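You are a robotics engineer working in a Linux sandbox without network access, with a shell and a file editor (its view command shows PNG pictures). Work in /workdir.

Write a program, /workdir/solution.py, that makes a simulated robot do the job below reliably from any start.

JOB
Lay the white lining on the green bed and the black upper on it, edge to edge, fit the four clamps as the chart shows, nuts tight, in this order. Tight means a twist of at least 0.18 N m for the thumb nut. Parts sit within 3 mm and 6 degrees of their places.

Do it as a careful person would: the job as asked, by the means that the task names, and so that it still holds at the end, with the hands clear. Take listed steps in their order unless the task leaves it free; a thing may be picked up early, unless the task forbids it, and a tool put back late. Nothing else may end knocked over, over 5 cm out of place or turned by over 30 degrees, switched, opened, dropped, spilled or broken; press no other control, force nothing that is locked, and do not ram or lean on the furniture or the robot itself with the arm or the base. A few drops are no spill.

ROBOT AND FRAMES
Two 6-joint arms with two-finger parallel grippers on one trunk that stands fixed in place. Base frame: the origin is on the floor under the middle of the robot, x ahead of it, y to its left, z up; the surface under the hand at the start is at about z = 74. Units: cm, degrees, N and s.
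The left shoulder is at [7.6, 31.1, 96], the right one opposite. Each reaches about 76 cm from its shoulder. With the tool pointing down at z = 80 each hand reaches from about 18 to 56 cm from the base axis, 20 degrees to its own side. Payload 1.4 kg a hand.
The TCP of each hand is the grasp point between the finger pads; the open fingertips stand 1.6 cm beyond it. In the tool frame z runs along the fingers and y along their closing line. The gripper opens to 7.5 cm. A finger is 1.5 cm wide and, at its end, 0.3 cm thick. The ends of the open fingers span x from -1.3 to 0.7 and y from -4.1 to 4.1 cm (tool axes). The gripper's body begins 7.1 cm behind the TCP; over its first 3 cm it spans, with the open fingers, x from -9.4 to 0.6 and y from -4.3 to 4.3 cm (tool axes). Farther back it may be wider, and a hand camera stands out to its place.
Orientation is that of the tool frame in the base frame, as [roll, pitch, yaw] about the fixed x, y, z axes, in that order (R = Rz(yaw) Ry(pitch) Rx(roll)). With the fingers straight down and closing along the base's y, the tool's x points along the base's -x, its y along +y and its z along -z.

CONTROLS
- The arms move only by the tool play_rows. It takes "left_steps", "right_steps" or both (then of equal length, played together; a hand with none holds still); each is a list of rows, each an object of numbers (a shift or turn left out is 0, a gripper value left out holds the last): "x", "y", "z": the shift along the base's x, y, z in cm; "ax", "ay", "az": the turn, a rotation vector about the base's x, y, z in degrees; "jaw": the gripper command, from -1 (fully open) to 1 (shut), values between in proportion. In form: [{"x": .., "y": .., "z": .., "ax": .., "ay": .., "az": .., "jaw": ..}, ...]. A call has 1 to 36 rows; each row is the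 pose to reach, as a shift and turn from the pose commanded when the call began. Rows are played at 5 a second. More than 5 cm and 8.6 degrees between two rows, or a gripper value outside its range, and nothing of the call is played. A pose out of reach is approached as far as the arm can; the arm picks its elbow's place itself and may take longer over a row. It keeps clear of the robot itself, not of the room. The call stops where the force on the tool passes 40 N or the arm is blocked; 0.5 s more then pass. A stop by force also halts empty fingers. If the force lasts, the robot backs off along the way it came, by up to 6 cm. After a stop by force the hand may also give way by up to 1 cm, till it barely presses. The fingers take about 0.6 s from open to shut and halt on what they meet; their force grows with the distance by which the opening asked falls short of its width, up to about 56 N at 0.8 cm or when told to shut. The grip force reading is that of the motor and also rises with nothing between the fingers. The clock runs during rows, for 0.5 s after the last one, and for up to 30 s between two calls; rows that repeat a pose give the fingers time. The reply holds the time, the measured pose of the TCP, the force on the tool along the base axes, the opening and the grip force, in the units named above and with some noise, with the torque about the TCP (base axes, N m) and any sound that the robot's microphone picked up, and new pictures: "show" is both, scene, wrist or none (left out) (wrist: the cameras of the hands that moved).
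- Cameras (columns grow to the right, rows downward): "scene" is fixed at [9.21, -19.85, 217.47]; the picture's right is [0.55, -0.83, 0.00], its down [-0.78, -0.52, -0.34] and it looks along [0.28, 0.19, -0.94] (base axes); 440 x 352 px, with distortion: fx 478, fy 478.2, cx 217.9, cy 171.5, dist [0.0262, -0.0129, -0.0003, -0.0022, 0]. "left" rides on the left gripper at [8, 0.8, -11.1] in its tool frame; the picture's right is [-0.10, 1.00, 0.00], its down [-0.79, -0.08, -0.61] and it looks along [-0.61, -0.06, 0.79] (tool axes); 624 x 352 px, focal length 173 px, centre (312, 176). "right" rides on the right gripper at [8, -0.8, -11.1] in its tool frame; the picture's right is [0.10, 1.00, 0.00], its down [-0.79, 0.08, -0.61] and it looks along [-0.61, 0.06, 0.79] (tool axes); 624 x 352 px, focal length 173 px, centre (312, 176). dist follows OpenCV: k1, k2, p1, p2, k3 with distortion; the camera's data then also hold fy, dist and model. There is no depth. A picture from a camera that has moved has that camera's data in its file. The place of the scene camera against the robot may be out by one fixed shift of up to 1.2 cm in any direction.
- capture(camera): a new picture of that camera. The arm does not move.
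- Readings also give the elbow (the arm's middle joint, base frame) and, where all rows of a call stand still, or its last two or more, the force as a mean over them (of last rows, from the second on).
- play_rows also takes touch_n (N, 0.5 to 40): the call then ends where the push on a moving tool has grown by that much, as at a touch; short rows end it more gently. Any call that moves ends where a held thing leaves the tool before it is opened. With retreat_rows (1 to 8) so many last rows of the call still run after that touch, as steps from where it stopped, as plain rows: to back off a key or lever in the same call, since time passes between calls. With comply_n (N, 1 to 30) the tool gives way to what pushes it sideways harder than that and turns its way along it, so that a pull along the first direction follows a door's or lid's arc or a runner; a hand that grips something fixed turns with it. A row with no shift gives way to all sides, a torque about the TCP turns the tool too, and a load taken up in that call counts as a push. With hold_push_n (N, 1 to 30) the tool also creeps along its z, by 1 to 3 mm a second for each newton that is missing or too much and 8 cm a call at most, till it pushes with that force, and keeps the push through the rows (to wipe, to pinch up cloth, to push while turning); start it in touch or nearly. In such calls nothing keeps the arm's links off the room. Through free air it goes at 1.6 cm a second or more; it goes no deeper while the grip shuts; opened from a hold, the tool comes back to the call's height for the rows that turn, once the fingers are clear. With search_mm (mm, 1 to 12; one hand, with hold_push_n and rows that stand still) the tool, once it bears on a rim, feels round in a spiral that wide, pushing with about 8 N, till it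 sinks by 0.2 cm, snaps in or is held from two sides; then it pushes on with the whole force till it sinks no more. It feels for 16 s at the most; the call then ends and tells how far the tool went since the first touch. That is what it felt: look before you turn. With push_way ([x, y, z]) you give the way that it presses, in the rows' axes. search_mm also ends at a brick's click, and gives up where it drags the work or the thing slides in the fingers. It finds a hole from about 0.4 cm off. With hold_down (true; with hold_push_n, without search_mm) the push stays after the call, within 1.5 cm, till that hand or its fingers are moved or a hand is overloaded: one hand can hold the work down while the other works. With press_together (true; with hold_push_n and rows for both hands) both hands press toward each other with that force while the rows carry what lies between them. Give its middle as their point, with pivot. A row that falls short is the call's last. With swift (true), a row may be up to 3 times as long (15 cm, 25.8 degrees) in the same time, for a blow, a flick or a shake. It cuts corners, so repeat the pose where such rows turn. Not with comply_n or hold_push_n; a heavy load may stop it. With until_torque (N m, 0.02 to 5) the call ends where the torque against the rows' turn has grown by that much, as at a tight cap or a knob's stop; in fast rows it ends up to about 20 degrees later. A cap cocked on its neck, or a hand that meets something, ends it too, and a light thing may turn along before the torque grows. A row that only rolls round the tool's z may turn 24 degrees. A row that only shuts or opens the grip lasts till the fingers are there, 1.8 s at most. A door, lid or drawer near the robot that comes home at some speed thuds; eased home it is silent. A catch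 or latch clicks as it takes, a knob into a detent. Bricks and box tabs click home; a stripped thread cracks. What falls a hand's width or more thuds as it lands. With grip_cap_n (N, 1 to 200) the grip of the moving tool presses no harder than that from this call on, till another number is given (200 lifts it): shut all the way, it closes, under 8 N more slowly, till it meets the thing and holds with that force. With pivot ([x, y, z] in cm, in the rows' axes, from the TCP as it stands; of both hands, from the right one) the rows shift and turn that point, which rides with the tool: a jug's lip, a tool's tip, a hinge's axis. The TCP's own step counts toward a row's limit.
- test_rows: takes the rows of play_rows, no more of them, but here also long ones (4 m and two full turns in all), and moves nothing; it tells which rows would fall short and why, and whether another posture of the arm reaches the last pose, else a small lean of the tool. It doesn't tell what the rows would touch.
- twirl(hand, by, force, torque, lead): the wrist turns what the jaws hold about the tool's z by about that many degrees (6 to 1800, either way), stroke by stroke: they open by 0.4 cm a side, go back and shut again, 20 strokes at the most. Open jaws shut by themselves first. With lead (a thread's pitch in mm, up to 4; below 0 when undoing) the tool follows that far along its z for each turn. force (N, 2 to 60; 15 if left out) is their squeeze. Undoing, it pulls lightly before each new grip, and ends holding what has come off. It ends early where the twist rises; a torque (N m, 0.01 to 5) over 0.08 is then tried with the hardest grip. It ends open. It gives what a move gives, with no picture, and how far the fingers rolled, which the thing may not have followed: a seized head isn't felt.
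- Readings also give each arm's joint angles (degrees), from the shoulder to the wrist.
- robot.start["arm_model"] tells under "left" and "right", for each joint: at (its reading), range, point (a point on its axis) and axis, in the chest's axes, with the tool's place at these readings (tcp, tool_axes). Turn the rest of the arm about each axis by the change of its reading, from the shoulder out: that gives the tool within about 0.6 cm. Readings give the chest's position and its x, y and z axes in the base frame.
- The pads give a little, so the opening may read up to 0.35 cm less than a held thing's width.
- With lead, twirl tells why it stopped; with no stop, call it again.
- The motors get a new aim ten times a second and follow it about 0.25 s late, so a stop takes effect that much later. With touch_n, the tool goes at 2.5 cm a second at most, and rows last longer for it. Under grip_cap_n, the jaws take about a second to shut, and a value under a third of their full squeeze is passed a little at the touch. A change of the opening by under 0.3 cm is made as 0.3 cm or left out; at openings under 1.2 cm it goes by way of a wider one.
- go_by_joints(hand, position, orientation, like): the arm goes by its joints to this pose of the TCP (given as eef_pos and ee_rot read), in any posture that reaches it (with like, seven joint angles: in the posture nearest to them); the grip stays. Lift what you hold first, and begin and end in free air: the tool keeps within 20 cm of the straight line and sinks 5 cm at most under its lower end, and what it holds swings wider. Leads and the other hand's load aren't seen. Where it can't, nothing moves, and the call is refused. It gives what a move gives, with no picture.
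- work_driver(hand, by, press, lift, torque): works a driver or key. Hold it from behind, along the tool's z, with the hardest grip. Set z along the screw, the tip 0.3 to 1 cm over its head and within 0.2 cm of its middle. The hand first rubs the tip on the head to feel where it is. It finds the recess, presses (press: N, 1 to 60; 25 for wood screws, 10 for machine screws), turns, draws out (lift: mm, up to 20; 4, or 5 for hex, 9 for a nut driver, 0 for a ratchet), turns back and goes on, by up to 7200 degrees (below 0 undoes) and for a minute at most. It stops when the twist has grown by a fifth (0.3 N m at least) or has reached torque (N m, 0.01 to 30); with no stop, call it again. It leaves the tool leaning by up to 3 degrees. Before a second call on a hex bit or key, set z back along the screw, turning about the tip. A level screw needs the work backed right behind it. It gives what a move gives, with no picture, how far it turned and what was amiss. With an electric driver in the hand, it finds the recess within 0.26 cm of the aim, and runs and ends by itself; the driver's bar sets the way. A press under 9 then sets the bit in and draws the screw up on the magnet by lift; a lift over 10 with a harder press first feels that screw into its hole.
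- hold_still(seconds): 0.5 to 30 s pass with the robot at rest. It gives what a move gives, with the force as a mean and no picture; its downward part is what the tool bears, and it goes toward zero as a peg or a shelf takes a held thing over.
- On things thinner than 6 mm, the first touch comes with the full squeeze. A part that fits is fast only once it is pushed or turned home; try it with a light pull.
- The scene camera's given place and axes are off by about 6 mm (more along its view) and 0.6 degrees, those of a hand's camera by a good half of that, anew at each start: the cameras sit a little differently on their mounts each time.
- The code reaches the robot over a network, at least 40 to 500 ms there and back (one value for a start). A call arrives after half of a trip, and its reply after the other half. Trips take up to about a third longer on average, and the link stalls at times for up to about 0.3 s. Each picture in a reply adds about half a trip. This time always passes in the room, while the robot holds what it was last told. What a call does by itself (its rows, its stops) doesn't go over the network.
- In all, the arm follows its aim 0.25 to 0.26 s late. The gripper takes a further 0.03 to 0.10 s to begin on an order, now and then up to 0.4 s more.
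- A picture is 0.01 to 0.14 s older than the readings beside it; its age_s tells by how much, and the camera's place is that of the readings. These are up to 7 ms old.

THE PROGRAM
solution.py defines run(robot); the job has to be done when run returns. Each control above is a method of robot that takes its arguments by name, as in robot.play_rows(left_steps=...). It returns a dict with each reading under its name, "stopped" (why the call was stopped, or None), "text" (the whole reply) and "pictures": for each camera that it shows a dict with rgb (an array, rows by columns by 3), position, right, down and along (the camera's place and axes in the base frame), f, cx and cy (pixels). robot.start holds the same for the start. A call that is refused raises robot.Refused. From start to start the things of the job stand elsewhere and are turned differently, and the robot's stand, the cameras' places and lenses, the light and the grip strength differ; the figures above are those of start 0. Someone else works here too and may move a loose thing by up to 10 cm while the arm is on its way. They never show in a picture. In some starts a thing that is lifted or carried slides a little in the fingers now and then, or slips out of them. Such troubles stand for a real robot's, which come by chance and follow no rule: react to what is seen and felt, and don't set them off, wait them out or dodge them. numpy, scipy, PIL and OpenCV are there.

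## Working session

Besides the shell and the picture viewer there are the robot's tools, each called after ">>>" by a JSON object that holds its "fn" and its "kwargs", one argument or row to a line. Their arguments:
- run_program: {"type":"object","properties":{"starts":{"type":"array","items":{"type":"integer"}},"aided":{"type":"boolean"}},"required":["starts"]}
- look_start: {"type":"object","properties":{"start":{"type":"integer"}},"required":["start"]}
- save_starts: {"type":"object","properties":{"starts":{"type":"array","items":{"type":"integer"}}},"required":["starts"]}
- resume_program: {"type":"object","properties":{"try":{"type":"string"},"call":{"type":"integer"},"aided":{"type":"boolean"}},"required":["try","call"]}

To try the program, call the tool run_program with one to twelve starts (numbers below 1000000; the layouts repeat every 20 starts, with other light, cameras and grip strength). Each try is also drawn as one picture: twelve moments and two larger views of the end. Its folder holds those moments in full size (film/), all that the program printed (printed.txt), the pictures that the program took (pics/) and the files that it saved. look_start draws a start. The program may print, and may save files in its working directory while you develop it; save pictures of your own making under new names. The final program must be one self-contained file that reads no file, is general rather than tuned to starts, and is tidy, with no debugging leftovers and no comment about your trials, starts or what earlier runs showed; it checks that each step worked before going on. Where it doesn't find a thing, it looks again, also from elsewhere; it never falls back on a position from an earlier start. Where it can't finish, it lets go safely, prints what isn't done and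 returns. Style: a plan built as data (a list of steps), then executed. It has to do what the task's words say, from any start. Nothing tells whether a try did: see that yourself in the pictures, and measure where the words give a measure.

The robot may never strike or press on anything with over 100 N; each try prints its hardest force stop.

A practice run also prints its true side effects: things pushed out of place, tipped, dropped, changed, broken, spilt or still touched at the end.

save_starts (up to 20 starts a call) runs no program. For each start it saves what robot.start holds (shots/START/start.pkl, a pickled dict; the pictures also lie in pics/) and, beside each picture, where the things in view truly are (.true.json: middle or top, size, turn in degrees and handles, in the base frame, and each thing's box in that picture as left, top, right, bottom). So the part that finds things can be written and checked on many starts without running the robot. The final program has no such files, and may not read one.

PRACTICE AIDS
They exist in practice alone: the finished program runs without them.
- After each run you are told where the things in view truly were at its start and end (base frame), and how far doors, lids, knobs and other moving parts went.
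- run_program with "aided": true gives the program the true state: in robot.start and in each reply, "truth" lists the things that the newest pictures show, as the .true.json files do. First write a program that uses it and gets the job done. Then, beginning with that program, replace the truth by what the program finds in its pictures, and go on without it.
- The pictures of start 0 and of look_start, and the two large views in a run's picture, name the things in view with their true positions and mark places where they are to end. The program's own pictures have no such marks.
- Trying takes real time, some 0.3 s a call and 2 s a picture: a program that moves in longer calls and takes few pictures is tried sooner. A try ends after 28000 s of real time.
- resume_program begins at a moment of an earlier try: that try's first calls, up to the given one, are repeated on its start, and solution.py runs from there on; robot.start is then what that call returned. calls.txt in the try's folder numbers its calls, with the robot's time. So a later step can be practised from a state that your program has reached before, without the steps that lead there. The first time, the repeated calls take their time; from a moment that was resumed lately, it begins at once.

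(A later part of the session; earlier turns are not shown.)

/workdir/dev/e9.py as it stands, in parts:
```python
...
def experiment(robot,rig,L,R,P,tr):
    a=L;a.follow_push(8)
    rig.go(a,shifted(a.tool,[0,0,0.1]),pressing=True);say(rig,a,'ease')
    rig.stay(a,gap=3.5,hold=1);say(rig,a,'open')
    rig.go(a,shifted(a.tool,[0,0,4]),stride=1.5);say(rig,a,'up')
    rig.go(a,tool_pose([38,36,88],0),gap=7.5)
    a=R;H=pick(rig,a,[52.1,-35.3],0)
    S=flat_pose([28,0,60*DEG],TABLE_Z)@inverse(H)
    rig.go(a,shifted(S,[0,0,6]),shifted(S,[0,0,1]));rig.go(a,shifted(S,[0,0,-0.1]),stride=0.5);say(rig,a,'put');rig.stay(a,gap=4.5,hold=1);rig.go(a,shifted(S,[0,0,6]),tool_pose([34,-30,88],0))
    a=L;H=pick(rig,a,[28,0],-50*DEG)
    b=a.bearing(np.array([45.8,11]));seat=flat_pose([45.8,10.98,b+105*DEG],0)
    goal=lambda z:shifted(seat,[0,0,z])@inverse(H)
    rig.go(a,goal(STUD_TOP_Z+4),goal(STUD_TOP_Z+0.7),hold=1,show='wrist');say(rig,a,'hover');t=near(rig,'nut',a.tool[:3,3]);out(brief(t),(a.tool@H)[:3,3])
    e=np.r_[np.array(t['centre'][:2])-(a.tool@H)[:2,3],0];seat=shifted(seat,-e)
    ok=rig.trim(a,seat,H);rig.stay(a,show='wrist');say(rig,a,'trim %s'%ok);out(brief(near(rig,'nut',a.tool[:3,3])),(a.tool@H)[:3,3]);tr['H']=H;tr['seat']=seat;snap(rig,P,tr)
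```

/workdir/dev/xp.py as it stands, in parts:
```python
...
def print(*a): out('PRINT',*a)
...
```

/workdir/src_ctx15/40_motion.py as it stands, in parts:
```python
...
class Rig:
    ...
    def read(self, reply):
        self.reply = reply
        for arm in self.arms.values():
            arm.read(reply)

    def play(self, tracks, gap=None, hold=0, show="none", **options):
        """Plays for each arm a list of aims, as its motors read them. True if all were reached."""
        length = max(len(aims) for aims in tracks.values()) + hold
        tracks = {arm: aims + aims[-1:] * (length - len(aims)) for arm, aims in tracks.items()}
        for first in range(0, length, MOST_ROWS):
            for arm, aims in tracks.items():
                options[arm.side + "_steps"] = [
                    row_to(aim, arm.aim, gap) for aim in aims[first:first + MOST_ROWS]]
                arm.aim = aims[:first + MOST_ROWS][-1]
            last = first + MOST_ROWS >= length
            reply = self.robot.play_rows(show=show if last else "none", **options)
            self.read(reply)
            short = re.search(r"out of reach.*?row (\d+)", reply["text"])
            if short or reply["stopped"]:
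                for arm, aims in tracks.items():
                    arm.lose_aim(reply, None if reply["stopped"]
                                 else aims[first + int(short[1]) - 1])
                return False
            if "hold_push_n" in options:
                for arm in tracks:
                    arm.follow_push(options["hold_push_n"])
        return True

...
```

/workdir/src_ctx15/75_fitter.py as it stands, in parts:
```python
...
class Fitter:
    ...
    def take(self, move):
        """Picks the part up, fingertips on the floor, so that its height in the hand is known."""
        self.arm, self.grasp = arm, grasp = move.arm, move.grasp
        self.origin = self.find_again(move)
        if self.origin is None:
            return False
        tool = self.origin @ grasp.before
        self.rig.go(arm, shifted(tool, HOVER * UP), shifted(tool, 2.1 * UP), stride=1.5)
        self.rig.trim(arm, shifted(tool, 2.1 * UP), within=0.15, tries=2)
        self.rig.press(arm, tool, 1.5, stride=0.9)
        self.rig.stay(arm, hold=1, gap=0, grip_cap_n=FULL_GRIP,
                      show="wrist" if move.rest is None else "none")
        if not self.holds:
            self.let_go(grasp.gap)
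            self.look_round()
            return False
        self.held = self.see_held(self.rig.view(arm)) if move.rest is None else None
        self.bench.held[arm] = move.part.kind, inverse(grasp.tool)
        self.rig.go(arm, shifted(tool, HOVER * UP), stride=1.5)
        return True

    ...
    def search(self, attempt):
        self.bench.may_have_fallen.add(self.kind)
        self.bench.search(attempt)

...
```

```bash
cd /workdir; grep -n "time_s" dev/harness.py | head -3; python3 - <<'EOF'
p='src/75_fitter.py'; s=open(p).read()
assert s.count('stride=0.9)')==2
s=s.replace('stride=0.9)','stride=0.5)')
open(p,'w').write(s)
p='src/40_motion.py'; s=open(p).read()
s=s.replace('''            short = re.search(''','''            if "force" in (reply["stopped"] or ""):
                print("A move has stopped on force, at %.0f s." % reply["time_s"])
            short = re.search(''')
open(p,'w').write(s)
EOF
python3 build.py; python3 -c "import solution"; awk 'length>100' solution.py; rm -f out.txt; cp solution.py cand_v4.py; python3 -m pyflakes solution.py 2>&1 | head; sed -n 1,40p solution.py
```

```text
16:            if 'time_s' in r: s.last=r
18:            extra=[l[:260] for l in r['text'].split('\n') if l and not l.startswith(('left_','right_','time_s','chest','left joints','right joints','pictures','left picture','right picture'))]
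20:            if 'time_s' in r: open('calls2.txt','a').write('%d %.1f %s L %.2f %.0f R %.2f %.0f\n'%(s.n,r['time_s'],name,r['left_finger_gap'],r['left_grip_force'],r['right_finger_gap'],r['right_grip_force']))
python3.13: No module named pyflakes
"""Loads a stitching pallet: lining, upper, four finger clamps, four thumb nuts.

The arms read their own pose wrongly by degrees, so each arm is calibrated as it works, from
what its hand camera sees of the pallet and of its own fingers. Lengths are in cm and angles in
radians, except where a name says otherwise. A pose is a 4 x 4 matrix; a place is (x, y, yaw).
"""
import itertools
import re
import typing

import cv2
import numpy as np
from scipy import ndimage, spatial

DEG = np.pi / 180
UP = np.array([0.0, 0.0, 1.0])
SIDES = ("left", "right")


# ---------------------------------------------------------------- geometry

def turn(vector):
    return cv2.Rodrigues(np.asarray(vector, float))[0]


def turn_vector(rotation):
    return cv2.Rodrigues(np.ascontiguousarray(rotation))[0].ravel()


def pose(position, rotation=np.eye(3)):
    result = np.eye(4)
    result[:3, :3] = rotation
    result[:3, 3] = position
    return result


def inverse(frame):
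    return pose(-frame[:3, :3].T @ frame[:3, 3], frame[:3, :3].T)
```

```bash
cd /workdir; sed -n 40,241p src/10_geometry.py; cat src/20_arm.py
```

```text
def apply(frame, points):
    return np.asarray(points, float) @ frame[:3, :3].T + frame[:3, 3]


def nudged(frame, step):
    """The frame shifted by step[:3] and turned about its own origin by step[3:], in world axes."""
    return pose(frame[:3, 3] + step[:3], turn(step[3:]) @ frame[:3, :3])


def shifted(frame, shift):
    return pose(frame[:3, 3] + shift, frame[:3, :3])


def difference(goal, frame):
    """The step for which nudged(frame, step) is the goal."""
    return np.r_[goal[:3, 3] - frame[:3, 3], turn_vector(goal[:3, :3] @ frame[:3, :3].T)]


def flat_pose(place, z):
    return pose([place[0], place[1], z], turn([0, 0, place[2]]))


def place_of(frame):
    return np.array([frame[0, 3], frame[1, 3], np.arctan2(frame[1, 0], frame[0, 0])])


def tool_pose(position, yaw, pitch=0.0, roll=0.0):
    """Fingers down, the hand camera looking toward yaw; pitch swings the tips that way too."""
    rotation = turn([0, 0, yaw]) @ turn([0, -pitch, 0]) @ turn([roll, 0, 0])
    return pose(position, rotation @ np.diag([-1.0, 1.0, -1.0]))


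def yaw_of(tool):
    return np.arctan2(-tool[0, 1], tool[1, 1])


def wrapped(angle):
    return (angle + np.pi) % (2 * np.pi) - np.pi


def unit(vectors):
    return vectors / np.maximum(np.linalg.norm(vectors, axis=-1, keepdims=True), 1e-9)


def cross(a, b):
    return np.stack([a[..., 1] * b[..., 2] - a[..., 2] * b[..., 1],
                     a[..., 2] * b[..., 0] - a[..., 0] * b[..., 2],
                     a[..., 0] * b[..., 1] - a[..., 1] * b[..., 0]], -1)


def at_height(points, z):
    return np.column_stack([points, np.full(len(points), z)])


def mirrored(half):
    """A closed polygon, counterclockwise, from its half on the +y side given from -x on."""
    half = np.array(half, float)
    other = half * [1, -1]
    return np.vstack([other, half[::-1][half[::-1, 1] > 0]])


def circle(radius, count=24):
    angles = np.arange(count) * 2 * np.pi / count
    return radius * np.column_stack([np.cos(angles), np.sin(angles)])


def prism(polygon, low, high):
    return np.vstack([at_height(polygon, low), at_height(polygon, high)])


def along_edges(polygon, spacing, corner_gap=0.0):
    """Evenly spaced points on a closed polygon with their tangents, but none at sharp corners."""
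    polygon = np.asarray(polygon, float)
    sides = np.roll(polygon, -1, 0) - polygon
    ends = np.r_[0, np.cumsum(np.linalg.norm(sides, axis=1))]
    count = max(int(ends[-1] / spacing), 4)
    runs = (np.arange(count) + 0.5) * ends[-1] / count
    index = np.searchsorted(ends, runs) - 1
    tangents = unit(sides)
    points = polygon[index] + tangents[index] * (runs - ends[index])[:, None]
    keep = np.ones(count, bool)
    for corner in polygon[(tangents * np.roll(tangents, 1, 0)).sum(1) < 0.7]:
        keep &= np.linalg.norm(points - corner, axis=1) >= corner_gap
    return points[keep], tangents[index][keep]


def depth_inside(polygon, points):
    """Signed distance of each point from the polygon's outline, positive inside."""
    contour = np.asarray(polygon, np.float32)
    return np.array([cv2.pointPolygonTest(contour, (float(p[0]), float(p[1])), True)
                     for p in points])


# ---------------------------------------------------------------- shapes of the things

TABLE_Z = 74.0
PLATE_Z = TABLE_Z + 0.77
BED_Z = TABLE_Z + 1.1
STUD_TOP_Z = PLATE_Z + 2.3

# In the pallet's frame, x from the toe to the heel. A cloth in its place has the same frame.
PLATE = mirrored([(-12.12, 15.13), (11.77, 15.13)])
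BED = mirrored([
    (-10.10, 0.00), (-10.06, 1.28), (-9.93, 2.54), (-9.62, 3.77), (-9.33, 4.33), (-9.02, 4.89),
    (-8.60, 5.37), (-8.16, 5.83), (-7.14, 6.59), (-6.02, 7.21), (-4.83, 7.69), (-3.60, 8.08),
    (-1.75, 8.64), (0.13, 9.06), (2.64, 9.63), (5.78, 10.35), (9.54, 11.22), (10.02, 8.55),
    (10.48, 5.93), (10.71, 4.64), (10.74, 3.32)])
CLOTH = mirrored([
    (-9.87, 0.00), (-9.84, 1.25), (-9.72, 2.49), (-9.45, 3.71), (-9.19, 4.29), (-8.85, 4.82),
    (-8.44, 5.31), (-7.98, 5.74), (-6.95, 6.48), (-5.84, 7.08), (-4.66, 7.54), (-3.46, 7.91),
    (-1.66, 8.45), (0.17, 8.86), (2.61, 9.38), (5.65, 10.06), (9.31, 10.91), (9.65, 8.94),
    (10.05, 6.75), (10.36, 5.45), (10.50, 4.55), (10.45, 3.66), (10.22, 2.83), (9.86, 2.08),
    (9.37, 1.41), (8.70, 0.94), (7.95, 0.58), (7.12, 0.38), (6.24, 0.36), (4.93, 0.56),
    (3.65, 0.93), (2.37, 1.36), (1.48, 1.59), (1.00, 1.61), (0.53, 1.52), (0.11, 1.26),
    (-0.18, 0.88), (-0.36, 0.45), (-0.41, 0.00)])
# Each seat is the place of a clamp: its stud, and the way that its nose points.
SEATS = [(x, side * y, -side * yaw * DEG)
         for x, y, yaw in ((-8.75, 8.0, 52.2), (3.1, 11.3, 79.0)) for side in (1, -1)]
PIN_BEHIND_STUD = 2.2
BRACKETS = mirrored([(-1.2, 17.5), (1.6, 17.5)])

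# One finger's silhouette as its camera sees it: x and z in the tool frame, y from the pad.
FINGER = np.array([(-4.656, 0.202, -3.255), (-0.580, -0.020, 1.370), (0.565, 0.056, 1.689),
                   (0.703, 0.265, 1.543), (0.717, 0.736, -1.177), (0.735, 2.396, -5.205)])
TIP = 1.6
FINGERTIPS = pose([0.3, 0, TIP])
FULL_GAP = 7.5


def hand_points(gap):
    """Points all over the hand's outside, in the tool frame, closer together at the fingers."""
    finger = np.array([(0.7, 2.7, -5.4), (0.7, 0.75, -1.2), (0.7, 0.3, 1.65), (-0.6, 0.3, 1.5),
                       (-4.7, 1.3, -3.3), (-9.6, 2.7, -5.4)]) + [0, gap / 2, 0]
    edges = [np.linspace(*finger[k:k + 2], count) for k, count in enumerate((2, 4, 3, 7, 3))]
    body = [(-9.4, 4.6, -7), (0.6, 4.6, -7), (-9, 4.6, -12), (-12.5, 4, -15.5), (-12.5, 4, -22),
            (10.3, 1.8, -12.3), (8.8, 1.8, -10.8), (9.6, 0, -11.5), (5, 2, -9)]
    half = np.vstack(edges + [body])
    return np.vstack([half, half * [1, -1, 1]])


class Kind:
    """The shape of a clamp or a nut: convex solids on z = 0, round the hole for the stud.

    One that has fallen over is a kind of its own: the upright one, rolled about its x axis.
    """

    def __init__(self, name, solids, holes, channel, rolls=(), upright=None, roll=0):
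        self.name, self.channel, self.upright, self.roll = name, channel, upright or self, roll
        height = np.vstack(solids)[:, 2].max()
        rolled = pose([0, 0, 0], turn([roll * DEG, 0, 0])) @ pose(-height / 2 * UP)
        self.length, self.width, self.height = np.ptp(apply(rolled, np.vstack(solids)), 0).round(1)
        rolled = shifted(rolled, self.height / 2 * UP)
        self.solids = [apply(rolled, solid) for solid in solids]
        self.corners = np.vstack(self.solids)
        self.mouths = [rolled @ pose([x, 0, z], turn([angle, 0, 0]))
                       for x in holes for z, angle in ((height, 0), (0, np.pi))]
        self.round = self.length == self.width
        self.fallen = [Kind(name, solids, holes, channel, (), self, angle) for angle in rolls]

    @property
    def tipped(self):
        """The kind that a fallen part is of after a quarter turn toward upright."""
        return self.upright.fallen[0] if self.roll == 180 else self.upright


class Cloth(typing.NamedTuple):
    """A layer of the shoe, and how it is handled by a hand whose camera looks along +y."""
    name: str
    thickness: float
    on_table: str  # the colour channel that shows it there
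    on_bed: str
    places: tuple  # x of the pinches from which it can be laid
    pushes: tuple  # N, tried in turn to pinch it up
    fold: float  # a thinner fold than this is pinched askew
    skew: float  # how far the closing fingers turn it
    allowed_twist: float  # hanging more askew than this, it wouldn't come down flat
    allowed_miss: float  # the lining can be slid into place later, the upper only with it
    release: tuple  # x from the fold and height at which the fingers let go
    spring: tuple  # x, y and yaw by which it then moves
    strokes: tuple  # for each stroke that smooths it: x, the fingers' gap and their spread


# Places along the toe where a pinch folds a cloth squarely.
PINCH_PLACES = (-6.3, -5.1, -3.9)
LINING = Cloth("lining", 0.2, "warm", "pale", PINCH_PLACES[:2], pushes=(7, 8, 6), fold=0.23,
               skew=6 * DEG, allowed_twist=10 * DEG, allowed_miss=0.6, release=(2.4, 6.3),
               spring=(0, 0, 0), strokes=((-4.5, 6.2, 1.3), (-6.5, 6.5, 1.0), (-8.3, 5.5, 1.0)))
UPPER = Cloth("upper", 0.3, "dark", "black", PINCH_PLACES[:1], pushes=(11, 13, 10), fold=0.335,
              skew=0, allowed_twist=7 * DEG, allowed_miss=0.1, release=(0.7, 3.5),
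              spring=(0.23, -0.13, 0.6 * DEG), strokes=((-7.5, 6.5, 1.0),))
CLAMP = Kind("clamp", [prism(mirrored([(-3.2, 1.1), (1.2, 1.1)]), 0, 1.6),
                       prism(mirrored([(-3.2, 1.1), (1.2, 1.1), (3.0, 0.68)]), 0.83, 1.6)],
             (0, -PIN_BEHIND_STUD), "red", rolls=(90, -90, 180))
NUT = Kind("nut", [np.vstack([prism(circle(1.26), 0.12, 1.28), prism(circle(1.14), 0, 1.4)])],
           (0,), "brass", rolls=(90, 180))
NUT_ON_RIM, NUT_UPSIDE_DOWN = NUT.fallen
# The chart stands behind the pallet and leans back; its frame is at the middle of its foot.
CHART_HALF_WIDTH, CHART_DEPTH, CHART_LEAN = 21.0, 19.3, 30 * DEG
CHART_FACE = np.array([np.sin(CHART_LEAN), 0, np.cos(CHART_LEAN)])
CHART = np.array([point + [0, y, 0] for y in (-CHART_HALF_WIDTH, CHART_HALF_WIDTH)
                  for point in (np.zeros(3), 30.6 * CHART_FACE, np.array([CHART_DEPTH, 0, 0]))])


# ---------------------------------------------------------------- arms

JOINTS = [0, 1, 3, 4, 5, 6]
FRICTION_LAG = np.array([0.22, 0.92, 0.50, 0.48, 0.48, 0.38]) * DEG
LAG_SCATTER = 0.18 * DEG
JOINT_STIFFNESS = np.array([8000.0] * 3 + [1000.0] * 3)
SHOULDER_STIFFNESS = 5000.0
TRUNK = np.array([17.1, 44.0, 86.0])
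SHOULDER_RADIUS, SHOULDER_TOP = 7.8, 104.0
# Errors of an arm: joint zeros, place and turn of its base and of its camera, play, sag.
ZERO, BASE, MOUNT, PLAY, SAG = (slice(0, 6), slice(6, 12), slice(12, 18), slice(18, 24),
                                slice(24, 27))
ERROR_SPREAD = np.r_[np.array([2.0, 0.8, 0.8, 3.0, 3.0, 3.0]) * DEG,
                     [3.5, 3.5, 1.2], np.array([0.7, 0.7, 4.0]) * DEG,
                     [0.3] * 3, [0.35 * DEG] * 3, [0.08 * DEG] * 6, [0.3 * DEG] * 3]
USUAL_ERRORS = np.r_[np.zeros(18), np.array([-0.12, -0.04, 0, -0.03, -0.08, -0.03]) * DEG,
                     np.zeros(3)]


def read_tool(reply, side):
    roll, pitch, yaw = np.array(reply[side + "_ee_rot"]) * DEG
    rotation = turn([0, 0, yaw]) @ turn([0, pitch, 0]) @ turn([roll, 0, 0])
    return pose(reply[side + "_eef_pos"], rotation)


def nearest_rotation(columns):
    left, _, right = np.linalg.svd(np.column_stack(columns))
    return left @ right


def read_camera(picture):
    axes = nearest_rotation([picture["right"], picture["down"], picture["along"]])
    return pose(picture["position"], axes)


class Arm:
    """One arm's kinematics, both as its motors read them and as the pictures show them to be."""

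    def __init__(self, start, side):
        model = start["arm_model"][side]
        chest = pose(start["chest position"], nearest_rotation(start["chest axes"]))
        self.side = side
        self.sign = 1 if side == "left" else -1
        self.reference = np.array(model["at"])[JOINTS] * DEG
        self.limits = np.array(model["range"])[JOINTS] * DEG
        self.points = apply(chest, np.array(model["point"])[JOINTS])
        self.axes = unit(np.array(model["axis"])[JOINTS] @ chest[:3, :3].T)
        self.reference_tool = chest @ pose(model["tcp"], nearest_rotation(model["tool_axes"]))
        self.mount = inverse(read_tool(start, side)) @ read_camera(start["pictures"][side])
        self.measure_links()
        self.errors = USUAL_ERRORS.copy()
        self.covariance = np.diag(ERROR_SPREAD ** 2)
        self.sightings = []
        self.finger_sightings = []
        self.lose_aim(start)

    def measure_links(self):
        """The links of the upright arm, as height + 1j * reach, and the TCP from the wrist."""
        tool, points, _ = self.chain(np.array([0, 0, 0, 0, 90, 0]) * DEG)
        wrist = np.r_[points[5, :2], points[4, 2]]
        steps = np.diff(np.vstack([points[:4], wrist]), axis=0)
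        self.links = steps[:, 2] + 1j * steps[:, 0]
        self.wrist_to_tcp = -apply(inverse(tool), wrist)

    def read(self, reply):
        self.read_pose = read_tool(reply, self.side)
        joints = np.array(reply[self.side + "_joint angles"])[JOINTS] * DEG
        self.joints = self.solve(self.read_pose, joints, self.chain)[0]
        self.set_aim(self.aim)
        self.gap = reply[self.side + "_finger_gap"]
        self.grip = reply[self.side + "_grip_force"]
        self.force = np.array(reply.get(self.side + "_mean force")
                              or reply[self.side + "_contact_force"])
        self.moment = np.array(reply[self.side + "_moment"])

    def lose_aim(self, reply, likely=None):
        """The robot has set the commanded pose itself, somewhere near the pose that is read."""
        self.aim = read_tool(reply, self.side)
        if likely is not None and np.linalg.norm(difference(likely, self.aim)[:3]) < 2:
            self.aim = likely
        self.aim_doubt = np.full(6, (0.5 * DEG) ** 2)
        self.read(reply)

    def give(self, force):
        """How far below what it touches the hand has to aim, here, to press with this force."""
        return force * self.radius(self.aim[:3, 3]) ** 2 / SHOULDER_STIFFNESS

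    def follow_push(self, force):
        """The robot has lowered the commanded pose till the tool presses with this force."""
        below = self.read_pose[2, 3] - self.aim[2, 3]
        self.set_aim(shifted(self.aim, UP * (below - self.give(force + 3))))
        self.aim_doubt = np.maximum(self.aim_doubt, (1.0 * DEG) ** 2)

    def set_aim(self, aim):
        self.aim = aim
        self.lag = self.solve(aim, self.joints, self.chain)[0] - self.joints
        self.play = np.clip(self.lag / (0.5 * self.friction(self.joints)), -1, 1)

    def infer_aim(self, runs):
        """After these last runs through free air, the joints trail the aim by their friction."""
        gain = (np.abs(runs) > DEG) * self.aim_doubt / (self.aim_doubt + LAG_SCATTER ** 2)
        lag = self.lag + gain * (np.sign(runs) * self.friction(self.joints) - self.lag)
        self.aim_doubt = (1 - gain) * self.aim_doubt + (0.04 * DEG) ** 2
        self.set_aim(self.chain(self.joints + lag)[0])

    def margin(self, joints):
        """How far the joints are from the nearest end of their ranges."""
        return np.minimum(joints - self.limits[:, 0], self.limits[:, 1] - joints).min(-1)

    def chain(self, joints):
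        """The tool's pose as the motors would read it, with each joint's point and axis."""
        rotation, shift = np.eye(3), np.zeros(3)
        points, axes = np.empty((6, 3)), np.empty((6, 3))
        for k, (point, axis) in enumerate(zip(self.points, self.axes)):
            points[k], axes[k] = rotation @ point + shift, rotation @ axis
            rotation = rotation @ turn(axis * (joints[k] - self.reference[k]))
            shift = points[k] - rotation @ point
        return pose(shift, rotation) @ self.reference_tool, points, axes

    def sag_loads(self, joints):
        """About how far out the weights lie from the three pitch joints, less the usual."""
        upper = np.sin(joints[1])
        fore = np.sin(joints[1] + joints[2])
        hand = np.sin(joints[1] + joints[2] + joints[3])
        return np.array([upper + 0.7 * fore + 0.3 * hand - 1.1, fore + 0.4 * hand - 0.8, hand])

    def friction(self, joints):
        """By how much each joint trails its aim as it slides; the shoulder's load adds to it."""
        return FRICTION_LAG * [1, max(1 + self.sag_loads(joints)[0] / 1.1, 0.3), 1, 1, 1, 1]

    def true_chain(self, joints, play=np.zeros(6)):
        true_joints = joints + self.errors[ZERO] + self.errors[PLAY] * play
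        true_joints[1:4] += self.errors[SAG] * self.sag_loads(joints)
        tool, points, axes = self.chain(true_joints)
        base = self.base
        return base @ tool, apply(base, points), axes @ base[:3, :3].T

    @property
    def base(self):
        foot = pose(self.points[0])
        return nudged(foot, self.errors[BASE]) @ inverse(foot)

    @property
    def tool(self):
        return self.true_chain(self.joints, self.play)[0]

    @property
    def true_mount(self):
        return nudged(self.mount, self.errors[MOUNT])

    def solve(self, goal, joints, chain=None):
        """The joint readings for a pose of the tool, and whether they reach it."""
        chain = chain or self.true_chain
        joints = joints.copy()
        scale = np.array([1, 1, 1, 20, 20, 20.0])
        for _ in range(30):
            tool, points, axes = chain(joints)
            miss = difference(goal, tool) * scale
            if np.abs(miss).max() < 2e-3:
                return joints, True
            slopes = np.hstack([cross(axes, tool[:3, 3] - points), axes]) * scale
            step = np.linalg.solve(slopes @ slopes.T + 0.05 * np.eye(6), slopes @ miss)
            joints += step * min(1.0, 0.4 / np.abs(step).max())
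        return joints, False

    def bearing(self, position):
        """The direction from the shoulder to this position."""
        return np.arctan2(position[1] - self.points[0, 1], position[0] - self.points[0, 0])

    def outward(self, position):
        return unit((position - self.points[0]) * [1, 1, 0])

    def radius(self, position):
        return np.hypot(*(position[:2] - self.points[0, :2]))

    def postures(self, tools):
        """Joint readings for any number of poses, without play and sag; nan where too far."""
        tools = inverse(self.base) @ tools
        across, along = tools[..., :3, 0], tools[..., :3, 2]
        wrist = tools[..., :3, 3] - tools[..., :3, :3] @ self.wrist_to_tcp - self.points[0]
        outward = unit(wrist * [1, 1, 0])
        hinge = cross(UP, outward)
        pitch = np.arctan2((along * outward).sum(-1), along[..., 2]) % (2 * np.pi)
        shoulder, upper, fore, link = self.links
        reach = (wrist[..., 2] + 1j * (wrist * outward).sum(-1)
                 - shoulder - link * np.exp(1j * pitch))
        cosine = (abs(reach) ** 2 - abs(upper) ** 2 - abs(fore) ** 2) / abs(2 * upper * fore)
        elbow = np.arccos(np.clip(cosine, -1, 1)) - np.angle(fore)
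        lift = np.angle(reach / (upper + fore * np.exp(1j * elbow)))
        unrolled = np.cos(pitch)[..., None] * outward - np.sin(pitch)[..., None] * UP
        roll = np.arctan2((cross(unrolled, across) * along).sum(-1), (unrolled * across).sum(-1))
        joints = [-self.sign * np.arctan2(outward[..., 1], outward[..., 0]), lift, elbow,
                  pitch - lift - elbow, np.arccos(-self.sign * (along * hinge).sum(-1)),
                  -self.sign * roll]
        joints = np.stack(joints, -1) - self.errors[ZERO]
        return np.where(cosine[..., None] < 0.985, joints, np.nan)

    def reaches(self, tools, gap=4.5, spare=3 * DEG):
        """Which of the poses lie within the joints' ranges and keep the hand off the robot."""
        joints = self.postures(tools).reshape(-1, 6)
        good = self.margin(joints) > spare
        hand = np.tile(apply(self.reference_tool, hand_points(gap)), (good.sum(), 1, 1))
        for k in range(5, -1, -1):
            angles = (joints[good, k] - self.reference[k])[:, None, None]
            arms = hand - self.points[k]
            across = cross(self.axes[k], arms)
            hand += np.sin(angles) * across + (1 - np.cos(angles)) * cross(self.axes[k], across)
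        beside = np.linalg.norm((hand - self.points[0])[..., :2], axis=-1) > SHOULDER_RADIUS
        good[good] = ((np.abs(hand) > TRUNK).any(2)
                      & (beside | (hand[..., 2] > SHOULDER_TOP))).all(1)
        return good.reshape(tools.shape[:-2])

    def strain(self, tools):
        """0 for easy poses, more near a straight elbow or a joint's end; inf out of reach."""
        joints = self.postures(tools)
        strain = (np.clip(2 - joints[..., 2] / (35 * DEG), 0, 1)
                  + np.clip(1.4 - self.margin(joints) / (9 * DEG), 0, 1))
        return np.where(self.reaches(tools), strain, np.inf)

    def leaned(self, tool, angle):
        """The pose with its fingers swung away from the shoulder."""
        bearing = self.bearing(tool[:3, 3])
        return nudged(tool, angle * np.array([0, 0, 0, np.sin(bearing), -np.cos(bearing), 0]))

    def eased(self, tool):
        """The pose, leaned as far as the arm needs to reach it."""
        for angle in np.arange(0, 61, 5) * DEG:
            if self.reaches(self.leaned(tool, angle)):
                return self.leaned(tool, angle)
        raise Trouble("the %s arm can't reach %s" % (self.side, tool[:3, 3].round()))

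    def camera_model(self, joints, play):
        """The camera's pose, its slopes by the errors, and the scatter that they don't explain."""
        tool, points, axes = self.true_chain(joints, play)
        camera = tool @ self.true_mount
        by_joint = np.hstack([cross(axes, camera[:3, 3] - points), axes]).T
        slopes = np.zeros((6, len(self.errors)))
        slopes[:, ZERO] = by_joint
        slopes[:, BASE] = np.eye(6)
        slopes[:3, 9:12] = cross(np.eye(3), camera[:3, 3] - points[0]).T
        slopes[:, MOUNT] = np.kron(np.eye(2), tool[:3, :3])
        slopes[:, PLAY] = by_joint * play
        slopes[:, SAG] = by_joint[:, 1:4] * self.sag_loads(joints)
        scatter = (by_joint @ by_joint.T * (0.08 * DEG) ** 2
                   + np.diag([0.02 ** 2] * 3 + [(0.04 * DEG) ** 2] * 3))
        return camera, slopes, scatter

    def expected_camera(self):
        camera, slopes, scatter = self.camera_model(self.joints, self.play)
        return camera, slopes @ self.covariance @ slopes.T + scatter

    def calibrate(self):
        """Finds the errors that best explain all sightings of the pallet and of the fingers."""
        for _ in range(4):
            normal = np.diag(ERROR_SPREAD ** -2.0)
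            pull = normal @ (USUAL_ERRORS - self.errors)
            for mount, weight in self.finger_sightings:
                normal[MOUNT, MOUNT] += weight
                pull[MOUNT] += weight @ difference(mount, self.true_mount)
            for joints, play, seen, information in self.sightings:
                camera, slopes, scatter = self.camera_model(joints, play)
                weight = information @ np.linalg.inv(np.eye(6) + scatter @ information)
                miss = difference(seen, camera)
                if len(self.sightings) > 4:
                    weight = weight / (1 + miss @ weight @ miss / 30)
                normal += slopes.T @ weight @ slopes
                pull += slopes.T @ weight @ miss
            self.covariance = np.linalg.inv(normal)
            self.errors = self.errors + self.covariance @ pull
```

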